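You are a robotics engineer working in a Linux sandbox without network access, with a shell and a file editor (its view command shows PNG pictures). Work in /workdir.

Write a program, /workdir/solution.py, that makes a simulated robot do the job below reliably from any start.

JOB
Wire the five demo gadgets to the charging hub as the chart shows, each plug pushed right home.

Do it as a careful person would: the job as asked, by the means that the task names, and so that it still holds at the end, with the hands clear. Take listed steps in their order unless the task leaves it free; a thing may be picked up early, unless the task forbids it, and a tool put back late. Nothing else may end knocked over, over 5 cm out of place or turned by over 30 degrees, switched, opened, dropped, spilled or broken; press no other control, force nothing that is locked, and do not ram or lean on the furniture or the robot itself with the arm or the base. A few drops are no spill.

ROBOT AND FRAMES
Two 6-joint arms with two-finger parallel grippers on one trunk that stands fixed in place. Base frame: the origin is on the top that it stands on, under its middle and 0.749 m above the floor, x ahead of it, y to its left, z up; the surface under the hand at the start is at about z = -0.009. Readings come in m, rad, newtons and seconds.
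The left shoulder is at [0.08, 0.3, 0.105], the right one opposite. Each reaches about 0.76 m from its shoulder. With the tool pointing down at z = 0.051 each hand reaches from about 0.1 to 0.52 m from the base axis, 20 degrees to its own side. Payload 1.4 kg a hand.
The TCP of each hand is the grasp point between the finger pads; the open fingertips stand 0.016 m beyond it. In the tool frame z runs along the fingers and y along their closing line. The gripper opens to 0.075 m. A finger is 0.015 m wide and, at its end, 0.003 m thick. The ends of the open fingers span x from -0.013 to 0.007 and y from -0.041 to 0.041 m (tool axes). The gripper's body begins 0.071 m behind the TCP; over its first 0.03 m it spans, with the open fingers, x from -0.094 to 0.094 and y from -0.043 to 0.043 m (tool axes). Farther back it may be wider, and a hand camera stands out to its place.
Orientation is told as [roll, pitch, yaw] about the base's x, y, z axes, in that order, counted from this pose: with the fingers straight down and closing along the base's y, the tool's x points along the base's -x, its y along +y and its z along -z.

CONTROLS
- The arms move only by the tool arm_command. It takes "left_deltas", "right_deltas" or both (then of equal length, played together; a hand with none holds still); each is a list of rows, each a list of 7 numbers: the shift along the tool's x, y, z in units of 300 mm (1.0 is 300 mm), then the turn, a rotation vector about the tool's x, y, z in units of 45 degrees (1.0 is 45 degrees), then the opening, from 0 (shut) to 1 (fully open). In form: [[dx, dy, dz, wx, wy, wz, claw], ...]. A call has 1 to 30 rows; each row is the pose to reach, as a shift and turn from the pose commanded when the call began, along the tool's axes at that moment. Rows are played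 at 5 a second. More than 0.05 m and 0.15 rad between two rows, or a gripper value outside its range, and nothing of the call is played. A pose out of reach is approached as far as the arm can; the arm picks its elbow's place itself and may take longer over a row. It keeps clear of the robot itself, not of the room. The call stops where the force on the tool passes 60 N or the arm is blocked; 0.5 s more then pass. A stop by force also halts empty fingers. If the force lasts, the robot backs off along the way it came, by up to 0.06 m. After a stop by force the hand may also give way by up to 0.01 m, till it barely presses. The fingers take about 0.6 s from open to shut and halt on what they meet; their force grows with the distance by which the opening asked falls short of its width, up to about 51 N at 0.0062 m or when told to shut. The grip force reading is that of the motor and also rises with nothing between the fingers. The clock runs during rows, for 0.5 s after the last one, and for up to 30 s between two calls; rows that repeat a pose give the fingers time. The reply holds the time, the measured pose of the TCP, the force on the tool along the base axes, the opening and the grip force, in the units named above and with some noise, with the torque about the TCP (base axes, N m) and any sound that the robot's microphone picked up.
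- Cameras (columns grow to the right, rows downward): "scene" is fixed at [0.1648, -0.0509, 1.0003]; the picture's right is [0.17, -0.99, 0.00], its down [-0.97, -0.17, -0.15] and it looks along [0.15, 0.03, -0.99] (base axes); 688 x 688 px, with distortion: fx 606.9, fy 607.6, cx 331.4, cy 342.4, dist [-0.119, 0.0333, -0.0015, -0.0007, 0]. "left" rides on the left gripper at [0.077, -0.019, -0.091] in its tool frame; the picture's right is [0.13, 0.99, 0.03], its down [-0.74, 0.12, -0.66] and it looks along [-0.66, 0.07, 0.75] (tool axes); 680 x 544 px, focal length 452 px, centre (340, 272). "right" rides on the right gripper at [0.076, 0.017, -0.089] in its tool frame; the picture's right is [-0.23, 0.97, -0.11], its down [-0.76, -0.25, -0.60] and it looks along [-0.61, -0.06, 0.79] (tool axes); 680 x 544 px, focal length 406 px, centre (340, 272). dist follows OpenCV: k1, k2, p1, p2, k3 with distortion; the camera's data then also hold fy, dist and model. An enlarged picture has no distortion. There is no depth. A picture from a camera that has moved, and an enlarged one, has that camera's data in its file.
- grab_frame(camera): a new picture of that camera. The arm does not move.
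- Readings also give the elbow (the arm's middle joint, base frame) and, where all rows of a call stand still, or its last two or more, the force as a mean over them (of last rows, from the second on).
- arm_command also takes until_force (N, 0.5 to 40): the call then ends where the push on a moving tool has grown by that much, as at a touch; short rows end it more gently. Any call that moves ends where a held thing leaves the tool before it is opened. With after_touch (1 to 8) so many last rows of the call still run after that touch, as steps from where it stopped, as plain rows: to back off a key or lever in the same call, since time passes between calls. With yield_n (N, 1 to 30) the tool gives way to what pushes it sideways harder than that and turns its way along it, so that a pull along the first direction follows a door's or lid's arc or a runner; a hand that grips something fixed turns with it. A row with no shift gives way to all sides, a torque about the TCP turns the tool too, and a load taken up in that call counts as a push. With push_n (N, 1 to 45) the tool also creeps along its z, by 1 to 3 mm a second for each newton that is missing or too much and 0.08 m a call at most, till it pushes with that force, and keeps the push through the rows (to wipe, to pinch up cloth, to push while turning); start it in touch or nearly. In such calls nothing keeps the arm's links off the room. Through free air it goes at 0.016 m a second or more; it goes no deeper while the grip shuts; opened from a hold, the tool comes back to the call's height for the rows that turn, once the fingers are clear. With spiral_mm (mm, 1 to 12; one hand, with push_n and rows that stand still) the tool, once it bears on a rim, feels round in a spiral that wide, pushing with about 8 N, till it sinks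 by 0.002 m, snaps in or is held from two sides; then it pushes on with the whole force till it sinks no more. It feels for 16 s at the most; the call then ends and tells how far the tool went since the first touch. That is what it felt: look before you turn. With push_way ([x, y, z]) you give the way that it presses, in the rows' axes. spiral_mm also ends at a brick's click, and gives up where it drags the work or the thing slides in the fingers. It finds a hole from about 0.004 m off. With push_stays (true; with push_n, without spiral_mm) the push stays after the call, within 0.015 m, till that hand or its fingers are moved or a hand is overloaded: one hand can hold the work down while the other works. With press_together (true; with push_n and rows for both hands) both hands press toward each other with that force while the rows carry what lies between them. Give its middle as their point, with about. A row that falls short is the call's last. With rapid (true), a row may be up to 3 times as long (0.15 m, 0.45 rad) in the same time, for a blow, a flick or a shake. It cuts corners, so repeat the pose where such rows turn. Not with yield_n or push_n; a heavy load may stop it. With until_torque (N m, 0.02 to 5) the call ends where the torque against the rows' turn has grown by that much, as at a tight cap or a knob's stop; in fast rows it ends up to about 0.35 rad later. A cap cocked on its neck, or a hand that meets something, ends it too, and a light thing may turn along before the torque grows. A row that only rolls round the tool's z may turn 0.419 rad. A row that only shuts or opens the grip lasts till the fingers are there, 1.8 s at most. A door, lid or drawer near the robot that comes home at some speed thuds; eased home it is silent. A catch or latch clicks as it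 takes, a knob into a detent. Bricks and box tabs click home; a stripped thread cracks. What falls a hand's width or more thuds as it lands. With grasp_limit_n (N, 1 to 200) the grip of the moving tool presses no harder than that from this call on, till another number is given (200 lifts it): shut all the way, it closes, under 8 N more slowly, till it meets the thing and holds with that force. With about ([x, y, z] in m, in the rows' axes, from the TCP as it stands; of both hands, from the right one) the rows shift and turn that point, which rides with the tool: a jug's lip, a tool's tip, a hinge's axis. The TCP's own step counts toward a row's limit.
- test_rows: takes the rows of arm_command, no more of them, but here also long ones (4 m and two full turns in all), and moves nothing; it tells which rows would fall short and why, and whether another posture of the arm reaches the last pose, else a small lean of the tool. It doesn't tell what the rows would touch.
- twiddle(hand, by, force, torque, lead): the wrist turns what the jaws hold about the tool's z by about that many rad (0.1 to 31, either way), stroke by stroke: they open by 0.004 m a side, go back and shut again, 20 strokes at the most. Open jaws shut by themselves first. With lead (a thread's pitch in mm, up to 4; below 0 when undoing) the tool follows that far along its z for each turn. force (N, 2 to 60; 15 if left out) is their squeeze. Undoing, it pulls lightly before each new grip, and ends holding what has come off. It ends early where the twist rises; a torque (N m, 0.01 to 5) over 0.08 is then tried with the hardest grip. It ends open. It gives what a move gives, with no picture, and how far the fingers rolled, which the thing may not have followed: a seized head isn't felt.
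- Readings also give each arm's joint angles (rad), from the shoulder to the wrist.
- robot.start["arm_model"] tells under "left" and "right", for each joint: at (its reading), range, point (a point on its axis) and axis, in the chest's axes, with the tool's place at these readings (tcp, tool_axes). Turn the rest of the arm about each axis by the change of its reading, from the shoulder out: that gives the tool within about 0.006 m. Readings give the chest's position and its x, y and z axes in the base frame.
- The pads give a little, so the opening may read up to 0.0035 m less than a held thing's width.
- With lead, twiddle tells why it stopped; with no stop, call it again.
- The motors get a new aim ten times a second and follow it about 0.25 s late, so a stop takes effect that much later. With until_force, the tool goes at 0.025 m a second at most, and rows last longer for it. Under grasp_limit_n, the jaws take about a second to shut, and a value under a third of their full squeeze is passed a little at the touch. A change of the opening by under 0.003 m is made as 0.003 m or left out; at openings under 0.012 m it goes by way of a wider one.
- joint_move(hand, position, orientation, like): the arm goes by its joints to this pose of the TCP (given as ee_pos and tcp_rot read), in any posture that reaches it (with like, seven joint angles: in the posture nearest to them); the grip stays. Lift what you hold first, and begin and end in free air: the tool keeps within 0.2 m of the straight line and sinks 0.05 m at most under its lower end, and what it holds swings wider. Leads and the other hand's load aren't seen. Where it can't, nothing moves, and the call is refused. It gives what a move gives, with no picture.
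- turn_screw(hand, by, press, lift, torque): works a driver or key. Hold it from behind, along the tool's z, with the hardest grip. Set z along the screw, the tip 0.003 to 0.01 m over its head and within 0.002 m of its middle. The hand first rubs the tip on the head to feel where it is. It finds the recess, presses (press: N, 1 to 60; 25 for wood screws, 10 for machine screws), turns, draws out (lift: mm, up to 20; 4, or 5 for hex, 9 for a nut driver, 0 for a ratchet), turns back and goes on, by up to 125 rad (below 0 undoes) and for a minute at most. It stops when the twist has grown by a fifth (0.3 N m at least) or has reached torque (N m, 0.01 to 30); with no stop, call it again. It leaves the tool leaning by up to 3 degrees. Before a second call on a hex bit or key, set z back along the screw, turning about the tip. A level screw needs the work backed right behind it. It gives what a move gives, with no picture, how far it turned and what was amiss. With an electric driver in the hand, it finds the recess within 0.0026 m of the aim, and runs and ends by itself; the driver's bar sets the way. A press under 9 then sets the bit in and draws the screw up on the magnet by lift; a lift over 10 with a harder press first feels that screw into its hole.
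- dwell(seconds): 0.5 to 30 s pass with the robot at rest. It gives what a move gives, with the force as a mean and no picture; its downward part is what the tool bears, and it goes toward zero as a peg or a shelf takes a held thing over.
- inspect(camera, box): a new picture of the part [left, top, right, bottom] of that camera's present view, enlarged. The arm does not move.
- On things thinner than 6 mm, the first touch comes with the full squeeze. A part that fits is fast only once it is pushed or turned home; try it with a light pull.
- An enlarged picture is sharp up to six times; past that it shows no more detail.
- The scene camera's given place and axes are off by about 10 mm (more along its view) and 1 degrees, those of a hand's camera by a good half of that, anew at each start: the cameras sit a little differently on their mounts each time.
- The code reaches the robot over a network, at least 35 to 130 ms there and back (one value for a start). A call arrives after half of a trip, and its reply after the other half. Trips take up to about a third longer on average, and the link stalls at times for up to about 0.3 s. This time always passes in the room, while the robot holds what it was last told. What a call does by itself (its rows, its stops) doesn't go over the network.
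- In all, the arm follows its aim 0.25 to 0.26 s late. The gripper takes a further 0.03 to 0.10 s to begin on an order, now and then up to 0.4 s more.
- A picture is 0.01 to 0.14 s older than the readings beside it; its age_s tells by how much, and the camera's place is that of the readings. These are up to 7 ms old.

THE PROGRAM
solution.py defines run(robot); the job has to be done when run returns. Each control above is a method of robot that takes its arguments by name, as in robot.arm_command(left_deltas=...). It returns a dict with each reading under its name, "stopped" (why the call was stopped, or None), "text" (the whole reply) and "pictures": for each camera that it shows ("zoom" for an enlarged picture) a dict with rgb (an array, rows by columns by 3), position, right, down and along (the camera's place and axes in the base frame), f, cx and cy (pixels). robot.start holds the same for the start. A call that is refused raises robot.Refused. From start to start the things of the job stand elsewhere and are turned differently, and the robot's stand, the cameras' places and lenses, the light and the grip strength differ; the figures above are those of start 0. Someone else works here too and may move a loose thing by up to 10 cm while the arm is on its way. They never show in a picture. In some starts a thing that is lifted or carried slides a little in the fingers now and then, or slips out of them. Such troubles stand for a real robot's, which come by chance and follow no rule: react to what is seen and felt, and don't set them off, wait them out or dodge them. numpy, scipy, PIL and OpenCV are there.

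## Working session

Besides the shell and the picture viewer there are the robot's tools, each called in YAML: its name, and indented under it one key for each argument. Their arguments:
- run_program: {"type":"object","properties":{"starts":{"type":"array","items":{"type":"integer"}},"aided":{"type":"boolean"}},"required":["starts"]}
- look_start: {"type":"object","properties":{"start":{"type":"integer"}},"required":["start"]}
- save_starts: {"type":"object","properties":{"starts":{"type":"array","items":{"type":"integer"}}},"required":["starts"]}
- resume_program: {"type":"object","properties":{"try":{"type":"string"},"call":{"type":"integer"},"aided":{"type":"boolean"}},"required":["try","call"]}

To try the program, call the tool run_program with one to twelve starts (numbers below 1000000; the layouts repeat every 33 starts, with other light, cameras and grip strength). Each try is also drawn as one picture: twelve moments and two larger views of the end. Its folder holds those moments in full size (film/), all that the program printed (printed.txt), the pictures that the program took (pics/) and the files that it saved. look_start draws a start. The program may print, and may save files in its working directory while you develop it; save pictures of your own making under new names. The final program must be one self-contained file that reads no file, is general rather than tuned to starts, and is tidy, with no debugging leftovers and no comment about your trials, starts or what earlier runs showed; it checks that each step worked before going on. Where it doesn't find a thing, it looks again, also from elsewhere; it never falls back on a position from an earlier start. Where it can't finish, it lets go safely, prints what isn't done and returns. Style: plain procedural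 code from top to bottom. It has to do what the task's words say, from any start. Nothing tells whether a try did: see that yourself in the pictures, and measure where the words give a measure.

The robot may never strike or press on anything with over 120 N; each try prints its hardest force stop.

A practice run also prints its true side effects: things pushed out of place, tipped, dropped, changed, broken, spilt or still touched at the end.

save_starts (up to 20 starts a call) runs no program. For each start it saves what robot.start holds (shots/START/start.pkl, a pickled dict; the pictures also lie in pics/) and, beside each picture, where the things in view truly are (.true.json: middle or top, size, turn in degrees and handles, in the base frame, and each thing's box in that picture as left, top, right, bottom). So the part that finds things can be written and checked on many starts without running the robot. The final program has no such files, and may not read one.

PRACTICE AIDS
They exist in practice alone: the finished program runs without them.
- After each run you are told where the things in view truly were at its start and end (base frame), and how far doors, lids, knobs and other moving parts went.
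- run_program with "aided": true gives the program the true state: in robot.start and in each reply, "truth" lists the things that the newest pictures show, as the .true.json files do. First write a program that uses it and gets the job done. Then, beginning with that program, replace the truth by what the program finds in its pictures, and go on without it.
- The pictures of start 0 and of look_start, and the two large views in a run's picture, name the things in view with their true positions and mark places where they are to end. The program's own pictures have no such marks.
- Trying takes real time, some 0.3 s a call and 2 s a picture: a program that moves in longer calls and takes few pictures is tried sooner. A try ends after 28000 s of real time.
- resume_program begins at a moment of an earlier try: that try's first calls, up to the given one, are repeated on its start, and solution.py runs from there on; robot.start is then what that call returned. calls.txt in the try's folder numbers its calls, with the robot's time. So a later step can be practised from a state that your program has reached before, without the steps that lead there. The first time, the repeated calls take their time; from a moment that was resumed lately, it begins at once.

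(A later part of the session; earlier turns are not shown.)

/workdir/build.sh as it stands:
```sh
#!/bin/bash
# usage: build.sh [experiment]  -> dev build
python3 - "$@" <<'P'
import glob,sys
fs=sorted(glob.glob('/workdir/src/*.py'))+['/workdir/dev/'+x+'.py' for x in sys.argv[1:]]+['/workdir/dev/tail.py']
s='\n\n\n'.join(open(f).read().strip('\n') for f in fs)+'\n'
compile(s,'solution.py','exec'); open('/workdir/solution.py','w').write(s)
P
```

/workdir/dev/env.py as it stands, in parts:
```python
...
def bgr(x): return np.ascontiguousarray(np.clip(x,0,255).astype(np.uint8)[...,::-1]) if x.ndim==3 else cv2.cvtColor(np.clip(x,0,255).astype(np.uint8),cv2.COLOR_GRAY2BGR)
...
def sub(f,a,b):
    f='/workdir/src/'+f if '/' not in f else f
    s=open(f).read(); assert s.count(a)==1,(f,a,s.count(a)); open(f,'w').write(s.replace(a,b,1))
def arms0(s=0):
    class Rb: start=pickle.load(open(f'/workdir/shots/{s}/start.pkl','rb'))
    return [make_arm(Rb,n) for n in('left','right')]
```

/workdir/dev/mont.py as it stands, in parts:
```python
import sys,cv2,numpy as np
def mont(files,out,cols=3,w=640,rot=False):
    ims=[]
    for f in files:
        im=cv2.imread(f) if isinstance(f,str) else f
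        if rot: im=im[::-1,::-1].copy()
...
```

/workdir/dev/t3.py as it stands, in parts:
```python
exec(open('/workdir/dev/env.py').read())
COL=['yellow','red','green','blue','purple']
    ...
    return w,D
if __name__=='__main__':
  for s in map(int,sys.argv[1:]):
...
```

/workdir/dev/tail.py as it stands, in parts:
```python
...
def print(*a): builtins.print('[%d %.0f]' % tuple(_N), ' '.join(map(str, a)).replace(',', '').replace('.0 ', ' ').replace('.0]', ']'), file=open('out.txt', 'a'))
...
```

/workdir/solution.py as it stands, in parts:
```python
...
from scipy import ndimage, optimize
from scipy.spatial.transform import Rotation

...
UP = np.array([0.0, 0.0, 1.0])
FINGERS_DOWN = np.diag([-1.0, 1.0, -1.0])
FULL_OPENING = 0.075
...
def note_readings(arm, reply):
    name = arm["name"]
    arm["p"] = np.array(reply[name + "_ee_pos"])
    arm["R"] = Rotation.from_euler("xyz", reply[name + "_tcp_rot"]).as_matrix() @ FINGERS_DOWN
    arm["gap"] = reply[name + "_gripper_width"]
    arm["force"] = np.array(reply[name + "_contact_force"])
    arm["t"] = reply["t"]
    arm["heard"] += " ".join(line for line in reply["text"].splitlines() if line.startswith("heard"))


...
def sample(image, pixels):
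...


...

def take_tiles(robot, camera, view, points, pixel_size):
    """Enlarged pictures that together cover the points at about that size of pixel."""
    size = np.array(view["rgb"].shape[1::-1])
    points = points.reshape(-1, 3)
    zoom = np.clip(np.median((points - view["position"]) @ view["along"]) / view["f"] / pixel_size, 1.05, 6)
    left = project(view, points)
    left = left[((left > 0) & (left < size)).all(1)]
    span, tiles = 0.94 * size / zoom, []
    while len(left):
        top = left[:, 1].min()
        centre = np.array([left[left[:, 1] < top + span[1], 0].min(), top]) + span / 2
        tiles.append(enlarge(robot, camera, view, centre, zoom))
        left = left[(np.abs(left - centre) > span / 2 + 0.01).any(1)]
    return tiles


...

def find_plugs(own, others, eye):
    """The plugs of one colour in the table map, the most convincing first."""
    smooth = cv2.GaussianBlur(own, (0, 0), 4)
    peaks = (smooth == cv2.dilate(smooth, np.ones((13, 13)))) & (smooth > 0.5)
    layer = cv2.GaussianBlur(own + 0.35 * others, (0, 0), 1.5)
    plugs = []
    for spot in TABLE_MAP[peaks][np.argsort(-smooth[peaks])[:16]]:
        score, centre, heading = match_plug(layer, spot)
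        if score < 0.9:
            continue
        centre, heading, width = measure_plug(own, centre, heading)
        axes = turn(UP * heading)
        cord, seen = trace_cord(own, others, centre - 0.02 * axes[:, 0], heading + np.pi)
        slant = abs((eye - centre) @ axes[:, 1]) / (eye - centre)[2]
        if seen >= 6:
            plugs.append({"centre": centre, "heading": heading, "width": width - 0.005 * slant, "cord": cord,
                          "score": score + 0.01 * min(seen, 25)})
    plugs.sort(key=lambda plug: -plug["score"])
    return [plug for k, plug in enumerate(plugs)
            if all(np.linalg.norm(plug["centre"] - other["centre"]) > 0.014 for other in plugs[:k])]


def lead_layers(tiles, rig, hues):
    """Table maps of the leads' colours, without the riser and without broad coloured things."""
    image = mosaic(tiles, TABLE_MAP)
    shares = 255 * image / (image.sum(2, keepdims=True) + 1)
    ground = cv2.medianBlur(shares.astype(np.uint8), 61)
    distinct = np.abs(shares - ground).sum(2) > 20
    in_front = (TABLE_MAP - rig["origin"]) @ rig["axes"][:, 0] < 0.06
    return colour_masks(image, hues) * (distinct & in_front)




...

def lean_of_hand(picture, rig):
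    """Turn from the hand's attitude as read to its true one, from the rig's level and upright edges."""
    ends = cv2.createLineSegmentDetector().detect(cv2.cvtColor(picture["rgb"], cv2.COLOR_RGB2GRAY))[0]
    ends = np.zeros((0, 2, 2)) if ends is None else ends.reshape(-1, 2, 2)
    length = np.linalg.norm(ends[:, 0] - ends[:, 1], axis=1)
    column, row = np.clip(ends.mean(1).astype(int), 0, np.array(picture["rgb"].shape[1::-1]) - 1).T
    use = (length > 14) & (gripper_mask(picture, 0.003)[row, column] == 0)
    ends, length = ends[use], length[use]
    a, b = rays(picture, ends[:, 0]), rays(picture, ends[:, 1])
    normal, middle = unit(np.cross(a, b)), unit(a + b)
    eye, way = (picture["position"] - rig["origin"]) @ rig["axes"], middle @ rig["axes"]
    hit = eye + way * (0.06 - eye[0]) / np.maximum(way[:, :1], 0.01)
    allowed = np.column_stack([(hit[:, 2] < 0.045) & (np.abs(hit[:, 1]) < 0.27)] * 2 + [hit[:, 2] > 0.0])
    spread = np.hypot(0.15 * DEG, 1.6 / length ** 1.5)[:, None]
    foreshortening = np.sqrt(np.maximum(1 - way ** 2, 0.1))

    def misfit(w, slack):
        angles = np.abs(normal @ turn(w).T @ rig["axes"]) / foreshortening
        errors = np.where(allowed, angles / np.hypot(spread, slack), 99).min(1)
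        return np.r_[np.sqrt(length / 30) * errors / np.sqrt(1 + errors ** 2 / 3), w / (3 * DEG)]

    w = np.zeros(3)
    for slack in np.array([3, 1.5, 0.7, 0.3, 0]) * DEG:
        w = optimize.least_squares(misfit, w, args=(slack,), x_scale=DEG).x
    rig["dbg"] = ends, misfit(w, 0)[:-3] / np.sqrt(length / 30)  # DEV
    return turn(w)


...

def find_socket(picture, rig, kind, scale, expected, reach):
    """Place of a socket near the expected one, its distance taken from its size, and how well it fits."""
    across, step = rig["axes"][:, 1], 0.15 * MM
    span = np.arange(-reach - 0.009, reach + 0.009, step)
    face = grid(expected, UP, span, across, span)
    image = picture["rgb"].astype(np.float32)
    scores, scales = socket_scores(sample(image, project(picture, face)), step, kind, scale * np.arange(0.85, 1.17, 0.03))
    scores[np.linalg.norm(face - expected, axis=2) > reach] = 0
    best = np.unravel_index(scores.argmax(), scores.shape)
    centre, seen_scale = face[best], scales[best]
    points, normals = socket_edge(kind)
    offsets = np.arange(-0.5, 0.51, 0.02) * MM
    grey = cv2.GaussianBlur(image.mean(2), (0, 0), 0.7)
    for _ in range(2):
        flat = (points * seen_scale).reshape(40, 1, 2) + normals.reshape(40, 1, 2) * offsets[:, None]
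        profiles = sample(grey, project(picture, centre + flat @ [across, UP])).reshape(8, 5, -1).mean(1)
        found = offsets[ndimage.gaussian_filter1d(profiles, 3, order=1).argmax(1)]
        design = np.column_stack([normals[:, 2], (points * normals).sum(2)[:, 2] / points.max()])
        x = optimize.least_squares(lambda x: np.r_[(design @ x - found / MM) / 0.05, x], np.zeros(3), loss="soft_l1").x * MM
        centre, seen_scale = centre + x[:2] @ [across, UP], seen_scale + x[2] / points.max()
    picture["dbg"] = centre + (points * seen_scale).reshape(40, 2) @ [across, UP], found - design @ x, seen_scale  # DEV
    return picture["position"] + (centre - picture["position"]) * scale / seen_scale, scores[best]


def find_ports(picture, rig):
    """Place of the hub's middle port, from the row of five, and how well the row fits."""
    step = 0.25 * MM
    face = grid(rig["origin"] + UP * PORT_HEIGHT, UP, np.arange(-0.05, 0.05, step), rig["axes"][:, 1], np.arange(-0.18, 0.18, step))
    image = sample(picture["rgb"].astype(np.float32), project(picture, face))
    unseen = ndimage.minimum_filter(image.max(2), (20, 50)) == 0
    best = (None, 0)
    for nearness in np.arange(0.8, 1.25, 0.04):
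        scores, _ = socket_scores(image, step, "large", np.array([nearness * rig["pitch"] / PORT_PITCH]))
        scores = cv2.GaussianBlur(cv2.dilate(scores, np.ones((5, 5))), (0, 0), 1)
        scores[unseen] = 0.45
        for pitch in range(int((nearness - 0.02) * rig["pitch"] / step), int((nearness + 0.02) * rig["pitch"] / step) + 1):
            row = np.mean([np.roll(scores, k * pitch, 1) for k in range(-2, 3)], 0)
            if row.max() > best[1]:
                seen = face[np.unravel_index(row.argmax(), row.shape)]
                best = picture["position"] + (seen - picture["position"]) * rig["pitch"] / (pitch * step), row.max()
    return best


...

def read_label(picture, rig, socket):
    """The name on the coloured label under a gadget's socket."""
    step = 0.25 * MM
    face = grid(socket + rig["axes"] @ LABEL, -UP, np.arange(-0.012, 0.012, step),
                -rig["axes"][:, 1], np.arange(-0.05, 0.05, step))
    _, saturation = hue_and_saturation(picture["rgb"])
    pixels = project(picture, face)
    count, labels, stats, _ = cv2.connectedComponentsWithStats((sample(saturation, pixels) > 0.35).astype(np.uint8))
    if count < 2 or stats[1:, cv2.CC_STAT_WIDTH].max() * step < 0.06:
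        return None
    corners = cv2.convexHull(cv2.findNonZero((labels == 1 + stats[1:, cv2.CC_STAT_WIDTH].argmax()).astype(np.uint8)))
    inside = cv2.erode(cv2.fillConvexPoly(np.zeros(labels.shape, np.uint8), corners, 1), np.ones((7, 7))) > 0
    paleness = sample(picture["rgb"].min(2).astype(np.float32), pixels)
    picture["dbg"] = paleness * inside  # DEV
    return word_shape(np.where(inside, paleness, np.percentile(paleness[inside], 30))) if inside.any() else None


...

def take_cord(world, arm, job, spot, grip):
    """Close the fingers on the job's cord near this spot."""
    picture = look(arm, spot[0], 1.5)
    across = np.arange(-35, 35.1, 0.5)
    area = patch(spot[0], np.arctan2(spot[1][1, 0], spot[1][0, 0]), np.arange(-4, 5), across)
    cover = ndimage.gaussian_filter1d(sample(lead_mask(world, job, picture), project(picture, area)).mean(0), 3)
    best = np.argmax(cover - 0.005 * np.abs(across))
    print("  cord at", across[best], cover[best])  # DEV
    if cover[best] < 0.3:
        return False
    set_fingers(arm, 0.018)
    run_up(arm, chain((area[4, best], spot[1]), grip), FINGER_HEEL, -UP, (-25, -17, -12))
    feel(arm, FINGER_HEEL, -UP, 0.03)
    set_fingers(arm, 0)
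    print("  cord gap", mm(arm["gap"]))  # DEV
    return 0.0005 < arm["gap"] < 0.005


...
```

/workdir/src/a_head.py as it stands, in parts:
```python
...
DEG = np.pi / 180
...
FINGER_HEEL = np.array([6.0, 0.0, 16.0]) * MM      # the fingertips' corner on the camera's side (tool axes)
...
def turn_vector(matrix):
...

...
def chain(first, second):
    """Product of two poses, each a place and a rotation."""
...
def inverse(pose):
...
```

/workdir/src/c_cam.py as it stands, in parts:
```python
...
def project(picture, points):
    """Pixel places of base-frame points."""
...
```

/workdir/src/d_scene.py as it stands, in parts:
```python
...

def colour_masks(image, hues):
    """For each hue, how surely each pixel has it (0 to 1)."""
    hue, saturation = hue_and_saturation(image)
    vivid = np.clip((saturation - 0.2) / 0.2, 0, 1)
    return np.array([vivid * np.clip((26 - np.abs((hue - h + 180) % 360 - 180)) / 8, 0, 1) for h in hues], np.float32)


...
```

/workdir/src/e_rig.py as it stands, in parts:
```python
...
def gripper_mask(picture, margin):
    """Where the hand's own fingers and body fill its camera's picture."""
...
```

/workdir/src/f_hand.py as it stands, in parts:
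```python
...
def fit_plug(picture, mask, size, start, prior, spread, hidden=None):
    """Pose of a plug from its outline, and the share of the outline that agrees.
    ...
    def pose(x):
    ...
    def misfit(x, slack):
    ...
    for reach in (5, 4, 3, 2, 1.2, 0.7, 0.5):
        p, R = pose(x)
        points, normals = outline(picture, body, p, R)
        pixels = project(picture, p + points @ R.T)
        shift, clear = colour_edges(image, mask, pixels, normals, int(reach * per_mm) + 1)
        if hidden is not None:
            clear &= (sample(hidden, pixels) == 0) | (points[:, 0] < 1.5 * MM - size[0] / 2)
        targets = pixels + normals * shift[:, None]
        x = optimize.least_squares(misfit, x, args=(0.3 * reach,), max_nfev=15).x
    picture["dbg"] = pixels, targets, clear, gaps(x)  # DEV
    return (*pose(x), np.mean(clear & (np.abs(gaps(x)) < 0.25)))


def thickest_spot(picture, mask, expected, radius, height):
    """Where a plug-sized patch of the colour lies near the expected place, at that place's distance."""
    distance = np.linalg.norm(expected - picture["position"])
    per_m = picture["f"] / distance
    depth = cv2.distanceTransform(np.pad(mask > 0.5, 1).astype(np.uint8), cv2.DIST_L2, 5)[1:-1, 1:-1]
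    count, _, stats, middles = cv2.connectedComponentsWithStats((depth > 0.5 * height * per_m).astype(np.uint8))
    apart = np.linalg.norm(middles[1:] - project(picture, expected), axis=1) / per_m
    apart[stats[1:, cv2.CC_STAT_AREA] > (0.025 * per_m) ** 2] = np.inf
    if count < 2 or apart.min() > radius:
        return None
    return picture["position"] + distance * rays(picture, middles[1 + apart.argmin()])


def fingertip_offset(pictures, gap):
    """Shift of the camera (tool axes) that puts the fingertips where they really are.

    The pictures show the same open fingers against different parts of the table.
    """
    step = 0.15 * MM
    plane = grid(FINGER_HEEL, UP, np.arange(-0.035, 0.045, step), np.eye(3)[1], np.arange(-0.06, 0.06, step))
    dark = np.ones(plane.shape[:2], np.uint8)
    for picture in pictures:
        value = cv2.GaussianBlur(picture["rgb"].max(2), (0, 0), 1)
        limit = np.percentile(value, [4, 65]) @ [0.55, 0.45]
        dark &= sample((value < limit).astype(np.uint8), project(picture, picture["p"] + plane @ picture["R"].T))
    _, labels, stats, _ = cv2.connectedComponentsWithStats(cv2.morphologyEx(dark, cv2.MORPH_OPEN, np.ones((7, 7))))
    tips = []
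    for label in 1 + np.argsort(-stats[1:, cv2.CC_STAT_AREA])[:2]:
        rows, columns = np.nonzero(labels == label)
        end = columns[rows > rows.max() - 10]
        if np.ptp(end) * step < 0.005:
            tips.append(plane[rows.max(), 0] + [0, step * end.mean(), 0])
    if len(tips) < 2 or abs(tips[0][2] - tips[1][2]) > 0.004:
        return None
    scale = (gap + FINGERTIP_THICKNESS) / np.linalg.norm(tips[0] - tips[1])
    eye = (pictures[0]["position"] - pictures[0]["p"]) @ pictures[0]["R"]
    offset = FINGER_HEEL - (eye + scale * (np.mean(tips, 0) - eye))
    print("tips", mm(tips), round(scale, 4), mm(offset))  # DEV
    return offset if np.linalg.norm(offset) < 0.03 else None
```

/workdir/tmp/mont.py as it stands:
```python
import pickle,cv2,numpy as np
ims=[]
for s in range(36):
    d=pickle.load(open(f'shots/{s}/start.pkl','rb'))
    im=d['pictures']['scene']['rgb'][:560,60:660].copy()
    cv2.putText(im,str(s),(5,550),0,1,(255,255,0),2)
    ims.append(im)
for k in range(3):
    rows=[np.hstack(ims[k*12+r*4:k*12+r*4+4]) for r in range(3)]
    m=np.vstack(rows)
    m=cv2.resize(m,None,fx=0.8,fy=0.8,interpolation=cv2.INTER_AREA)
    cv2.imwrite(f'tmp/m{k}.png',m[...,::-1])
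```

run_program:
  starts: [2,17]
  aided: true

```text
start 2: the program ran to its end; ended at 54 s after 40 calls; force stops 0; side effects: none; picture: runs/022_start2/film.png
truly, at the start (base frame, m): yellow lead middle [0.332, -0.041, -0.004]; yellow large plug middle [0.357, 0.099, -0.003], turned 26.0 degrees; yellow round plug middle [0.23, -0.163, -0.002], turned 160.0 degrees; red lead middle [0.149, -0.093, -0.005]; red large plug middle [0.138, 0.067, -0.003], turned 24.0 degrees; red small plug middle [0.175, -0.239, -0.003], turned -124.0 degrees; green lead middle [0.317, -0.11, -0.003]; green large plug middle [0.342, 0.02, -0.003], turned 16.0 degrees; green round plug middle [0.284, -0.263, -0.002], turned 177.0 degrees; blue lead middle [0.349, -0.198, -0.005]; blue large plug middle [0.271, -0.052, -0.003], turned 33.0 degrees; blue small plug middle [0.371, -0.363, -0.003], turned 177.0 degrees; purple lead middle [0.192, -0.019, -0.003]; purple large plug middle [0.292, 0.113, -0.003], turned -45.0 degrees; purple small plug middle [0.17, -0.175, -0.003], turned -166.0 degrees; wiring chart middle [0.62, -0.149, 0.206], turned -97.0 degrees
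truly, at the end (base frame, m): yellow lead middle [0.332, -0.041, -0.004]; yellow large plug middle [0.357, 0.099, -0.003], turned 26.0 degrees; yellow round plug middle [0.23, -0.163, -0.002], turned 160.0 degrees; red lead middle [0.149, -0.093, -0.005]; red large plug middle [0.138, 0.067, -0.003], turned 24.0 degrees; red small plug middle [0.175, -0.239, -0.003], turned -124.0 degrees; green lead middle [0.317, -0.11, -0.003]; green large plug middle [0.342, 0.02, -0.003], turned 16.0 degrees; green round plug middle [0.284, -0.263, -0.002], turned 177.0 degrees; blue lead middle [0.349, -0.198, -0.005]; blue large plug middle [0.271, -0.052, -0.003], turned 33.0 degrees; purple lead middle [0.192, -0.019, -0.003]; purple large plug middle [0.292, 0.113, -0.003], turned -45.0 degrees; purple small plug middle [0.17, -0.175, -0.003], turned -166.0 degrees; wiring chart middle [0.62, -0.149, 0.206], turned -97.0 degrees
^^^^^^^^^^^^^^^^^^^^^^^^^^^^^^^^^^^^^^^^^^^^^^^^^^^^^^^^^^^
  File "solution.py", line 1258, in take_plug
    *pose, agreement = fit_plug(picture, lead_mask(world, job, picture), size, pose, pose, spread, gripper_mask(picture, 0.001))
                       ~~~~~~~~^^^^^^^^^^^^^^^^^^^^^^^^^^^^^^^^^^^^^^^^^^^^^^^^^^^^^^^^^^^^^^^^^^^^^^^^^^^^^^^^^^^^^^^^^^^^^^^^^
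  File "solution.py", line 652, in fit_plug
    clear &= (sample(hidden, pixels) == 0) | (points[:, 0] < 1.5 * MM - size[0] / 2)
ValueError: non-broadcastable output operand with shape (100,) doesn't match the broadcast shape (100,100)

start 17: the program ran to its end; ended at 60 s after 43 calls; force stops 0; side effects: none; picture: runs/022_start17/film.png
truly, at the start (base frame, m): yellow lead middle [0.26, 0.015, 0.002]; yellow large plug middle [0.341, 0.167, 0.002], turned -28.0 degrees; yellow round plug middle [0.175, -0.133, 0.004], turned 149.0 degrees; red lead middle [0.14, 0.057, 0.0]; red large plug middle [0.206, 0.194, 0.002], turned -46.0 degrees; red small plug middle [0.186, -0.08, 0.002], turned -166.0 degrees; green lead middle [0.297, -0.139, 0.0]; green large plug middle [0.33, 0.029, 0.002], turned -12.0 degrees; green round plug middle [0.26, -0.306, 0.003], turned 165.0 degrees; blue lead middle [0.225, -0.054, 0.002]; blue large plug middle [0.255, 0.109, 0.002], turned -21.0 degrees; blue small plug middle [0.263, -0.212, 0.002], turned -163.0 degrees; purple lead middle [0.293, 0.031, 0.001]; purple large plug middle [0.27, 0.174, 0.002], turned 60.0 degrees; purple small plug middle [0.351, -0.102, 0.003], turned -158.0 degrees; camera module middle [0.316, -0.458, 0.012], turned -101.0 degrees
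truly, at the end (base frame, m): yellow lead middle [0.26, 0.016, 0.002]; yellow large plug middle [0.341, 0.167, 0.002], turned -28.0 degrees; red lead middle [0.14, 0.057, 0.0]; red large plug middle [0.206, 0.194, 0.002], turned -46.0 degrees; red small plug middle [0.186, -0.08, 0.002], turned -166.0 degrees; green lead middle [0.297, -0.139, 0.0]; green round plug middle [0.26, -0.306, 0.003], turned 165.0 degrees; blue lead middle [0.225, -0.054, 0.002]; blue large plug middle [0.255, 0.109, 0.002], turned -21.0 degrees; blue small plug middle [0.263, -0.212, 0.002], turned -163.0 degrees; purple lead middle [0.293, 0.031, 0.001]; purple large plug middle [0.27, 0.175, 0.002], turned 60.0 degrees; purple small plug middle [0.351, -0.102, 0.003], turned -158.0 degrees; wiring chart middle [0.614, -0.077, 0.217], turned -99.0 degrees
^^^^^^^^^^^^^^^^^^^^^^^^^^^^^^^^^^^^^^^^^^^^^^^^^^^^^^^^^^^
  File "solution.py", line 1258, in take_plug
    *pose, agreement = fit_plug(picture, lead_mask(world, job, picture), size, pose, pose, spread, gripper_mask(picture, 0.001))
                       ~~~~~~~~^^^^^^^^^^^^^^^^^^^^^^^^^^^^^^^^^^^^^^^^^^^^^^^^^^^^^^^^^^^^^^^^^^^^^^^^^^^^^^^^^^^^^^^^^^^^^^^^^
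  File "solution.py", line 652, in fit_plug
    clear &= (sample(hidden, pixels) == 0) | (points[:, 0] < 1.5 * MM - size[0] / 2)
ValueError: non-broadcastable output operand with shape (100,) doesn't match the broadcast shape (100,100)
```

```bash
cd /workdir && python3 - <<'E'
exec(open('/workdir/dev/env.py').read())
sub('f_hand.py','(sample(hidden, pixels) == 0)','(sample(hidden, pixels[None])[0] == 0)')
E
cat > dev/mock.py <<'E'
"""Smoke test of solution.py's control flow with a fake robot and faked perception results."""
import pickle,os,sys,random,numpy as np
os.makedirs('/tmp/mock',exist_ok=True); os.chdir('/tmp/mock'); os.system('rm -f /tmp/mock/*')
G={'__name__':'x'}; exec(compile(open('/workdir/solution.py').read(),'/workdir/solution.py','exec'),G)
G['dump']=lambda *a:None
random.seed(int(sys.argv[1]) if len(sys.argv)>1 else 0)
D=pickle.load(open('/workdir/runs/017_start0/D.pkl','rb')); S=D['start']
Rot=G['Rotation']
class Robot:
    start=S
    class Refused(Exception): pass
    def __init__(s):
        s.A={n:G['make_arm'](s,n) for n in('left','right')}; s.t=0; s.w=0.0141
    def reply(s,text=''):
        r=dict(S,t=s.t,text=text,stopped=None)
        for n,a in s.A.items():
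            r[n+'_ee_pos']=a['p'].tolist(); r[n+'_tcp_rot']=Rot.from_matrix(a['R']@G['FINGERS_DOWN']).as_euler('xyz').tolist(); r[n+'_gripper_width']=a['gap']
        return r
    def arm_command(s,**k):
        for n,a in s.A.items():
            rows=k.get(n+'_deltas')
            if rows is None: continue
            assert 1<=len(rows)<=30
            x=np.vstack([np.zeros(7),rows]); assert (x[:,6]>=0).all() and (x[:,6]<=1).all()
            assert np.linalg.norm(np.diff(x[:,:3],axis=0),axis=1).max()*0.3<0.05
            W=Rot.from_rotvec(x[:,3:6]*np.pi/4); assert (W[:-1].inv()*W[1:]).magnitude().max()<0.15
            a['p'],a['R']=a['p']+a['R']@x[-1,:3]*0.3,a['R']@W[-1].as_matrix(); a['gap']=x[-1,6]*0.075 or s.w; s.t+=0.5+0.2*len(rows)
        return s.reply('heard: snap' if random.random()<0.15 else 'heard: pop' if random.random()<0.005 else '')
    def dwell(s,**k): return s.reply()
    def cam(s,c): return S['pictures']['scene'] if c=='scene' else G['moved'](s.A[c]['camera'],(s.A[c]['p'],s.A[c]['R']))
    def grab_frame(s,camera): return {'text':'','pictures':{camera:s.cam(camera)}}
    def inspect(s,camera,box): return {'text':'','pictures':{'zoom':D['chart'] if camera=='scene' else s.cam(camera)}}
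R=Robot()
def fake(name,f,real=2):
    o=G[name]; n=[0]
    def g(*a,**k):
        n[0]+=1
        if n[0]<=real or random.random()<0.01: o(*a,**k)
        return f(*a,**k)
    G[name]=g
def cache(name,key):
    o=G[name]; c={}
    def g(*a):
        k=key(*a)
        if k not in c: c[k]=o(*a)
        return c[k]
    G[name]=g
ok=lambda p=0.93: random.random()<p
fake('take_tiles',lambda *a:D['tiles'])
cache('lead_layers',lambda t,*a:len(t)); cache('find_plugs',lambda o,*a:float(o.sum()))
fake('fingertip_offset',lambda *a:np.zeros(3)); fake('lean_of_hand',lambda *a:np.eye(3))
fake('find_ports',lambda p,rig:(rig['origin']+[0,0,0.019],0.9),1)
fake('find_socket',lambda p,rig,kind,sc,e,*a:(e,0.9-0.1*random.random() if ok() else 0.3))
ref=pickle.load(open('/workdir/dev/ref.pkl','rb'))
fake('read_label',lambda p,rig,s:ref[[1,2,-1,0,-2].index(round((s-rig['origin'])@rig['axes'][:,1]/0.105))])
def fp(p,m,size,start,*a,**k):
    return (*start,0.9 if ok(0.96) else 0.1)
fake('fit_plug',fp,5)
def ts(p,m,e,r,h): R.w={10:0.0096,11:0.0096,8:0.0116 if abs(h-0.00825)<1e-5 else 0.0141}[round(h*1000)]; return e if ok() else None
fake('thickest_spot',ts)
def tc(*a): R.w=0.003; return ok(0.7)
fake('take_cord',tc,9)
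G['run'](R)
os.system("grep -c . out.txt 2>/dev/null && grep -E 'RESULT|Not|OUT OF|TIGHT|LOOK' out.txt | cut -c1-60 | awk '{print $3,$NF}' | sort | uniq -c")
E
./build.sh && time python3 dev/mock.py; tail -n 12 runs/022_start*/out.txt | head -0; grep -h -A2 JOB runs/022_start*/out.txt | grep -v Trace
```

```text
347
      1 Not 1.
      2 Not 3.
      1 Not 5.
      1 OUT np.float64(0.25
     16 RESULT False
      6 RESULT True
      1 TIGHT 28.5]
[39 52] JOB yellow large turn 1 ([347 172] 62 17.9 1.7) truth ([341 167 2] 62 90) ('plug in' 'right' 0.32 [0 -42 0] None)
[41 59]   spot [4.5 13.5 7.4] [1.7 -3.5 -1.7] 0.89 0.58
--
[36 46] JOB green large turn 1 ([344 18] 107 14.5 1.63) truth ([342 20 -3] 106 88) ('plug in' 'right' 0.96 [0 -29 0] None)
[38 52]   spot [13.2 0.3 -0.2] [-0.8 -2.2 1] 0.91 0.6
real	0m31.878s
user	0m31.641s
sys	0m0.328s
```

run_program:
  starts: [2,17]
  aided: true

```text
start 2: the program ran to its end; ended at 1776 s after 1728 calls; force stops 0; side effects: none; picture: runs/023_start2/film.png
truly, at the start (base frame, m): yellow lead middle [0.332, -0.041, -0.004]; yellow large plug middle [0.357, 0.099, -0.003], turned 26.0 degrees; yellow round plug middle [0.23, -0.163, -0.002], turned 160.0 degrees; red lead middle [0.149, -0.093, -0.005]; red large plug middle [0.138, 0.067, -0.003], turned 24.0 degrees; red small plug middle [0.175, -0.239, -0.003], turned -124.0 degrees; green lead middle [0.317, -0.11, -0.003]; green large plug middle [0.342, 0.02, -0.003], turned 16.0 degrees; green round plug middle [0.284, -0.263, -0.002], turned 177.0 degrees; blue lead middle [0.349, -0.198, -0.005]; blue large plug middle [0.271, -0.052, -0.003], turned 33.0 degrees; blue small plug middle [0.371, -0.363, -0.003], turned 177.0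 degrees; purple lead middle [0.192, -0.019, -0.003]; purple large plug middle [0.292, 0.113, -0.003], turned -45.0 degrees; purple small plug middle [0.17, -0.175, -0.003], turned -166.0 degrees; wiring chart middle [0.62, -0.149, 0.206], turned -97.0 degrees
truly, at the end (base frame, m): yellow lead middle [0.228, -0.038, -0.001]; yellow large plug middle [0.304, 0.055, -0.003], turned -112.0 degrees; yellow round plug middle [0.203, -0.202, 0.0], turned -176.0 degrees; red lead middle [0.205, 0.011, 0.001]; red large plug middle [0.116, 0.146, -0.003], turned -164.0 degrees; red small plug middle [0.319, -0.108, -0.003], turned 24.0 degrees; green lead middle [0.206, -0.085, -0.002]; green large plug middle [0.29, 0.03, -0.003], turned -52.0 degrees; green round plug middle [0.233, -0.218, -0.001], turned -145.0 degrees; blue lead middle [0.241, -0.074, -0.002]; blue large plug middle [0.184, -0.01, 0.0], turned -27.0 degrees; blue small plug middle [0.324, -0.179, -0.002], turned -149.0 degrees; purple lead middle [0.196, -0.015, -0.005]; purple large plug middle [0.292, 0.115, -0.003], turned -52.0 degrees; purple small plug middle [0.183, -0.175, -0.003], turned -169.0 degrees; front cover middle [0.26, -0.56, 0.002], turned -96.0 degrees

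start 17: the program ran to its end; ended at 1590 s after 1512 calls; force stops 0; side effects: none; picture: runs/023_start17/film.png
truly, at the start (base frame, m): yellow lead middle [0.26, 0.015, 0.002]; yellow large plug middle [0.341, 0.167, 0.002], turned -28.0 degrees; yellow round plug middle [0.175, -0.133, 0.004], turned 149.0 degrees; red lead middle [0.14, 0.057, 0.0]; red large plug middle [0.206, 0.194, 0.002], turned -46.0 degrees; red small plug middle [0.186, -0.08, 0.002], turned -166.0 degrees; green lead middle [0.297, -0.139, 0.0]; green large plug middle [0.33, 0.029, 0.002], turned -12.0 degrees; green round plug middle [0.26, -0.306, 0.003], turned 165.0 degrees; blue lead middle [0.225, -0.054, 0.002]; blue large plug middle [0.255, 0.109, 0.002], turned -21.0 degrees; blue small plug middle [0.263, -0.212, 0.002], turned -163.0 degrees; purple lead middle [0.293, 0.031, 0.001]; purple large plug middle [0.27, 0.174, 0.002], turned 60.0 degrees; purple small plug middle [0.351, -0.102, 0.003], turned -158.0 degrees; camera module middle [0.316, -0.458, 0.012], turned -101.0 degrees
truly, at the end (base frame, m): yellow lead middle [0.269, 0.01, 0.002]; yellow large plug middle [0.348, 0.162, 0.002], turned -28.0 degrees; yellow round plug middle [0.19, -0.141, 0.004], turned 153.0 degrees; red lead middle [0.143, 0.063, 0.0]; red large plug middle [0.182, 0.212, 0.002], turned -39.0 degrees; red small plug middle [0.199, -0.081, 0.002], turned -168.0 degrees; green lead middle [0.308, -0.126, 0.001]; green large plug middle [0.368, 0.032, 0.002], turned -27.0 degrees; green round plug middle [0.309, -0.288, 0.004], turned -160.0 degrees; blue lead middle [0.231, -0.052, 0.002]; blue large plug middle [0.249, 0.114, 0.002], turned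 -18.0 degrees; blue small plug middle [0.267, -0.215, 0.002], turned -171.0 degrees; purple lead middle [0.237, -0.057, 0.008]; purple large plug middle [0.284, -0.034, 0.005], turned -68.0 degrees; purple small plug middle [0.335, -0.135, 0.003], turned 66.0 degrees; front cover middle [0.222, -0.46, 0.008], turned -87.0 degrees
```

```bash
cd /workdir; grep -c snap runs/023_start*/out.txt; sed -n '19,60p' runs/023_start2/out.txt | cut -c1-230; grep -m14 -A100 JOB runs/023_start17/out.txt | head -16 | cut -c1-200; grep -h 'gap' runs/023_start17/out.txt | awk '{print $NF}' | tr '\n' ' ' | cut -c1-500
```

```text
runs/023_start17/out.txt:0
runs/023_start2/out.txt:0
[38 53]   spot [13.3 0.3 -0.8] [-0.7 -2.3 0.7] 0.91 0.63
[40 54]   refit [-0.2 -1.4 -0.4] [-0.5 -1 0.8] 0.79
[44 58]   run [0.9 0.6 -1.8] [-0.7 -0.8 -1.4] [-0.3 -0.5 1.6]
[46 59]   feel [0.2 0.2 -1] [0.8 0.7 -0.9]
[48 61]   held heel [-6.8 0 -4] [-0 -29 -0] 0.02 gap 14.4
[51 63]   refit [4.2 -2.3 -0.5] [-0.5 2.9 -1] 0.62
[55 67]   run [1.4 0.8 3.1] [0.3 0.8 1.2] [-0.2 0.3 1.8]
[57 69]   feel [-0.5 -0.2 -0.7] [0.2 0.4 -1.2]
[59 70]   held heel [-6.8 0 -4] [-0 -29 -0] 0.02 gap 14.4
[62 73]   refit [5.2 -1.3 -2.6] [0.6 -1.7 -0.6] 0.76
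[66 77]   run [1.9 0.4 5.4] [0.8 -0.2 0.7] [0.3 0.3 3.1]
[68 78]   feel [0.1 -0.1 -0.2] [0.2 -0.1 -0.2]
[70 80]   held heel [-6.8 -0 -4] [-0 -29 -0] 0.03 gap 14.4
[73 84] RESULT the hub end of lead 3 False
[78 89] JOB purple large turn 1 ([295 109] 45 14.7 1.66) truth ([292 113 -3] 45 90) ('plug in' 'right' 0 [0 -36 0] None)
[80 96]   spot [10.2 13.1 -3.2] [1.6 -1.8 2.3] 0.92 0.8
[82 97]   refit [-2.4 -0.3 4.3] [-1.4 7.4 -3.5] 0.55
[86 102]   run [1.7 0.7 5.7] [-0.1 1.3 1.3] [0.3 0.3 0.6]
[89 104]   feel [-0.7 0.3 -2] [-0.2 0.6 -2.4] [-0.1 0.4 -2.2]
[91 105]   held heel [-6.8 0 -4] [0 -36 0] 0.03 gap 14.8
[94 108]   refit [4.1 -0 -2.1] [2 -6.8 1.8] 0.71
[98 112]   run [0.7 -0.8 -2.2] [-0 -0.5 0.9] [1.2 2.7 6.2]
[99 112]   feel [-0.3 0.2 -0.1]
[101 114]   held heel [-6.8 0 -4] [0 -36 0] 0.02 gap 14.4
[104 116]   refit [-3.9 -1.2 2.1] [-0.8 8.4 -4.5] 0.52
[108 121]   run [-0.6 0.2 5] [0.9 2.5 2.7] [-0 0.7 -0.4]
[110 122]   feel [-0.1 -0.2 -1.2] [-0.1 -0.2 -1.3]
[112 124]   held heel [-6.8 0 -4] [-0 -36 -0] 0.03 gap 14.8
[115 128] RESULT the hub end of lead 5 False
[120 133] JOB red large turn 1 ([143 66] 114 15.1 1.67) truth ([138 67 -3] 114 90) ('plug in' 'right' 0 [0 -36 0] None)
[122 140]   spot [28.6 5 -5.3] [-0.4 -3.7 1.5] 0.91 0.75
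[124 142]   refit [-4.7 -0.5 6.8] [-0.2 0.9 -0.2] 0.87
[128 145]   run [-0.9 1 -0.6] [0 0.3 1.8] [0.5 1.5 4.3]
[131 148]   feel [-0.6 -1.8 -2.7] [-0.6 -1.6 -2.9] [-0.6 -1.6 -3]
[133 149]   held heel [-6.8 0 -4] [0 -36 0] 0.04 gap 14.4
[136 152]   refit [-2.9 -0.2 1.6] [-0.1 -0.1 -0.3] 0.84
[140 155]   run [-1.6 0.6 -0.9] [0.1 1.1 3.3] [0.6 1.6 4.3]
[144 158]   feel [-0.2 -0.5 -2.7] [-0.5 -0.3 -4.1] [-0.3 0.1 -4.5] [-0.4 0.1 -4.5]
[146 160]   held heel [-6.8 0 -4] [0 -36 0] 0.04 gap 14.4
[149 163]   refit [1.4 -2 -0.1] [-0 -0.1 -1.9] 0.87
[153 166]   run [0.5 0.7 -0.9] [0.4 0.3 1.4] [0.5 0.2 3.7]
[157 169]   feel [-0.4 0.7 -1] [-0.1 1.2 -2.1] [-0.5 1.3 -3.6] [-0.5 1.5 -3.8]
[39 53] JOB red large turn 1 ([212 200] 45 17 1.7) truth ([206 194 2] 44 90) ('plug in' 'left' 0.52 [0 -36 0] None)
[41 58]   spot [-11.4 -7.6 -2.3] [-3.7 0 1.8] 0.9 0.75
[43 59]   refit [-2.9 4.4 0.5] [-0.1 1.5 -0.1] 0.87
[47 63]   run [1.3 -0.1 1] [0 0 1.1] [0.6 -0.7 1.3]
[50 65]   feel [0.5 -1 -1.8] [0.5 -1.1 -1.9] [0.7 -1.4 -1.9]
[52 66]   held heel [-6.8 -0 -4] [-0 -36 0] 0.09 gap 15.2
[55 69]   refit [6.2 2.9 -0.5] [0.3 -0.2 0.2] 0.86
[59 72]   run [-0.4 -1.4 2.9] [0 -0.9 -0.6] [-0.2 -0.5 0.5]
[60 73]   feel [0 -0.1 -0.1]
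[62 74]   held heel [-6.8 -0 -4] [-0 -36 0] 0.04 gap 15.2
[65 76]   refit [0.1 2.2 0.3] [0 -0.1 0.8] 0.9
[69 80]   run [0.1 -0.1 2.2] [0.7 -0.5 0.4] [0.6 -1.1 0.2]
[70 81]   feel [0.4 0.1 0.1]
[72 82]   held heel [-6.8 0 -4] [-0 -36 0] 0.03 gap 15.2
[75 87] RESULT the hub end of lead 2 False
[79 90] JOB blue large turn 1 ([260 114] 69 16.7 1.69) truth ([255 109 2] 69 90) ('plug in' 'right' 0 [0 -36 0] None)
15.2 15.2 15.2 15.2 15.2 15.2 14.4 14.8 15.2 15.2 15.2 15.2 15.2 15.2 15.2 15.2 15.2 15.2 15.2 15.2 15.2 14.4 15.2 15.2 15.2 15.2 15.2 15.6 10.4 15.6 15.2 15.2 15.2 15.2 15.2 15.2 15.2 15.2 15.2 2.0 15.2 0.0 15.2 15.2 15.2 15.2 15.2 15.6 15.2 0.0 15.2 15.2 15.2 15.2 15.2 15.2 15.2 12.4 12.0 12.4 9.6 9.2 9.2 0.0 0.0 0.0 9.6 9.6 9.6 9.6 9.6 9.6 12.0 12.0 12.0 12.0 10.0 11.6 11.2 11.2 0.0 0.0 9.6 9.6 9.6 12.0 12.0 12.0 12.0 12.0 12.0 12.0 12.0 12.0 12.0 0.0 0.0 10.0 10.0 10.4 12.0 11.6 12.0 
```

```bash
cd /workdir && cat >> dev/env.py <<'E'
def P(run,pat): return sorted(glob.glob(f'/workdir/runs/{run}/*_{pat}.pkl'))
def ld(f): return pickle.load(open(f,'rb'))
def drawfit(pic,label=''):
    im=bgr(pic['rgb'])
    if isinstance(pic.get('dbg'),tuple) and len(pic['dbg'])==4:
        px,tg,cl,g=pic['dbg']
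        for a,c,e in zip(px,cl,g): cv2.circle(im,tuple(np.round(a).astype(int).tolist()),3,(0,255,0) if c and abs(e)<0.25 else (0,255,255) if c else (0,0,255),-1)
    elif isinstance(pic.get('dbg'),tuple):
        for a in project(pic,pic['dbg'][0]): cv2.circle(im,tuple(np.round(a).astype(int).tolist()),2,(0,0,255),-1)
    im=im[::-1,::-1].copy(); cv2.putText(im,label,(8,40),0,1.3,(0,255,255),3); return im
E
python3 - <<'E'
exec(open('/workdir/dev/env.py').read())
fs=P('023_start2','spot')[:2]+P('023_start2','refit')[:4]+P('023_start2','held')[:4]+P('023_start17','held')[:2]
mont([drawfit(ld(f)[0],f.split('/')[-1]) for f in fs],'tmp/a.png',4,400)
E
```

```text
(no output)
```

View /workdir/tmp/a.png

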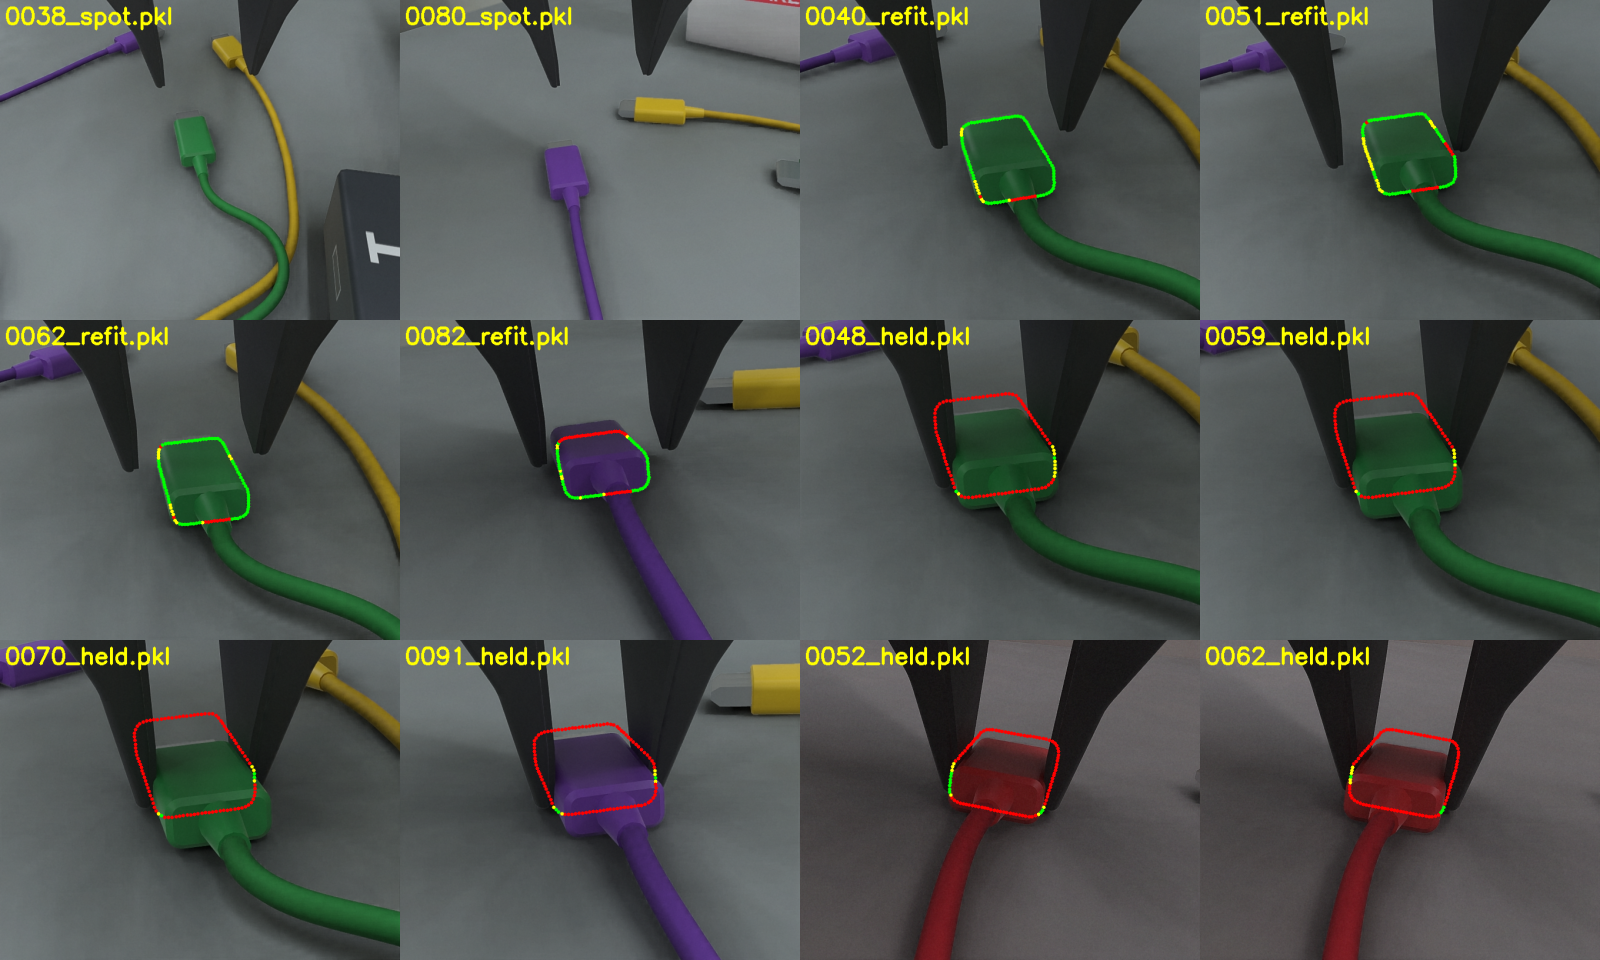

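```bash
cd /workdir && python3 - <<'E'
exec(open('/workdir/dev/env.py').read())
sub('f_hand.py','x = optimize.least_squares(misfit, x, args=(0.3 * reach,), max_nfev=15).x','x = x + optimize.least_squares(lambda change: misfit(x + change, 0.3 * reach), np.zeros(6), max_nfev=15).x')
sub('d_scene.py','def colour_masks(image, hues):','def colour_masks(image, hues, palest=0.2):')
sub('d_scene.py','(saturation - 0.2) / 0.2','saturation / palest - 1')
E
cat > tmp/c.py <<'E'
exec(open('/workdir/dev/env.py').read())
spread = np.r_[0.005, 0.002, 0.004, np.array([3, 8, 3]) * DEG]
out={}
for pal in (0.2,0.13,0.09):
  res=[]
  for r in ('023_start2','023_start17'):
    for f in P(r,'held')[::2]:
        pic,hue,size,start=ld(f)
        *pose,a=fit_plug(pic,colour_masks(pic['rgb'],[hue],pal)[0],size,start,start,spread,gripper_mask(pic,0.001))
        h=chain(inverse(pose),(pic['p'],pic['R']))
        res.append((a,pic,np.r_[(h[0]+h[1]@FINGER_HEEL)*1000,np.degrees(turn_vector(start[1].T@pose[1])),size[1]*1000,int(r[9:])]))
  out[pal]=res; print(pal,np.percentile([r[0] for r in res],[0,5,25,50,75]))
X=np.array([r[2] for r in out[0.13]])
for s in(2,17):
  for lo,hi in((10,12),(12,14.2),(14.2,18)):
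    k=(X[:,6]>lo)&(X[:,6]<hi)&(X[:,7]==s); print(s,lo,k.sum(),np.round(np.median(X[k],0),1)[:7],np.round(X[k].std(0),1)[:6])
res=sorted(out[0.13],key=lambda r:r[0]); res=res[:8]+res[10::len(res)//4][:4]
mont([drawfit(r[1],'%.2f %s'%(r[0],np.round(r[2][:6]).astype(int))) for r in res],'tmp/a.png',4,400)
E
python3 tmp/c.py
```

```text
0.2 [0.    0.127 0.34  0.44  0.5  ]
0.13 [0.    0.19  0.365 0.47  0.53 ]
0.09 [0.    0.158 0.36  0.46  0.515]
2 10 13 [-4.6  0.2 -1.2  0.3  0.4 -0.2 11.3] [7.9 1.1 4.1 2.1 4.7 2.1]
2 12 11 [-5.6 -0.4  2.5  0.5  1.1 -0.1 13.6] [5.5 1.  2.4 1.  2.6 0.9]
2 14.2 29 [-2.4  0.7 -0.4 -0.1  0.1  0.4 15.8] [5.3 0.5 1.2 0.6 2.3 1.5]
17 10 8 [-5.  -0.6 -1.3 -1.1  0.5 -0.2 11. ] [2.6 1.6 2.7 2.5 3.8 2.1]
17 12 11 [-2.9  0.1  0.  -1.   0.5 -0.4 13.4] [3.5 0.6 1.5 1.1 2.2 1.4]
17 14.2 27 [-3.3  0.6 -0.7 -0.1  0.7  0.2 16.6] [5.7 0.5 2.8 0.7 3.1 1. ]
```

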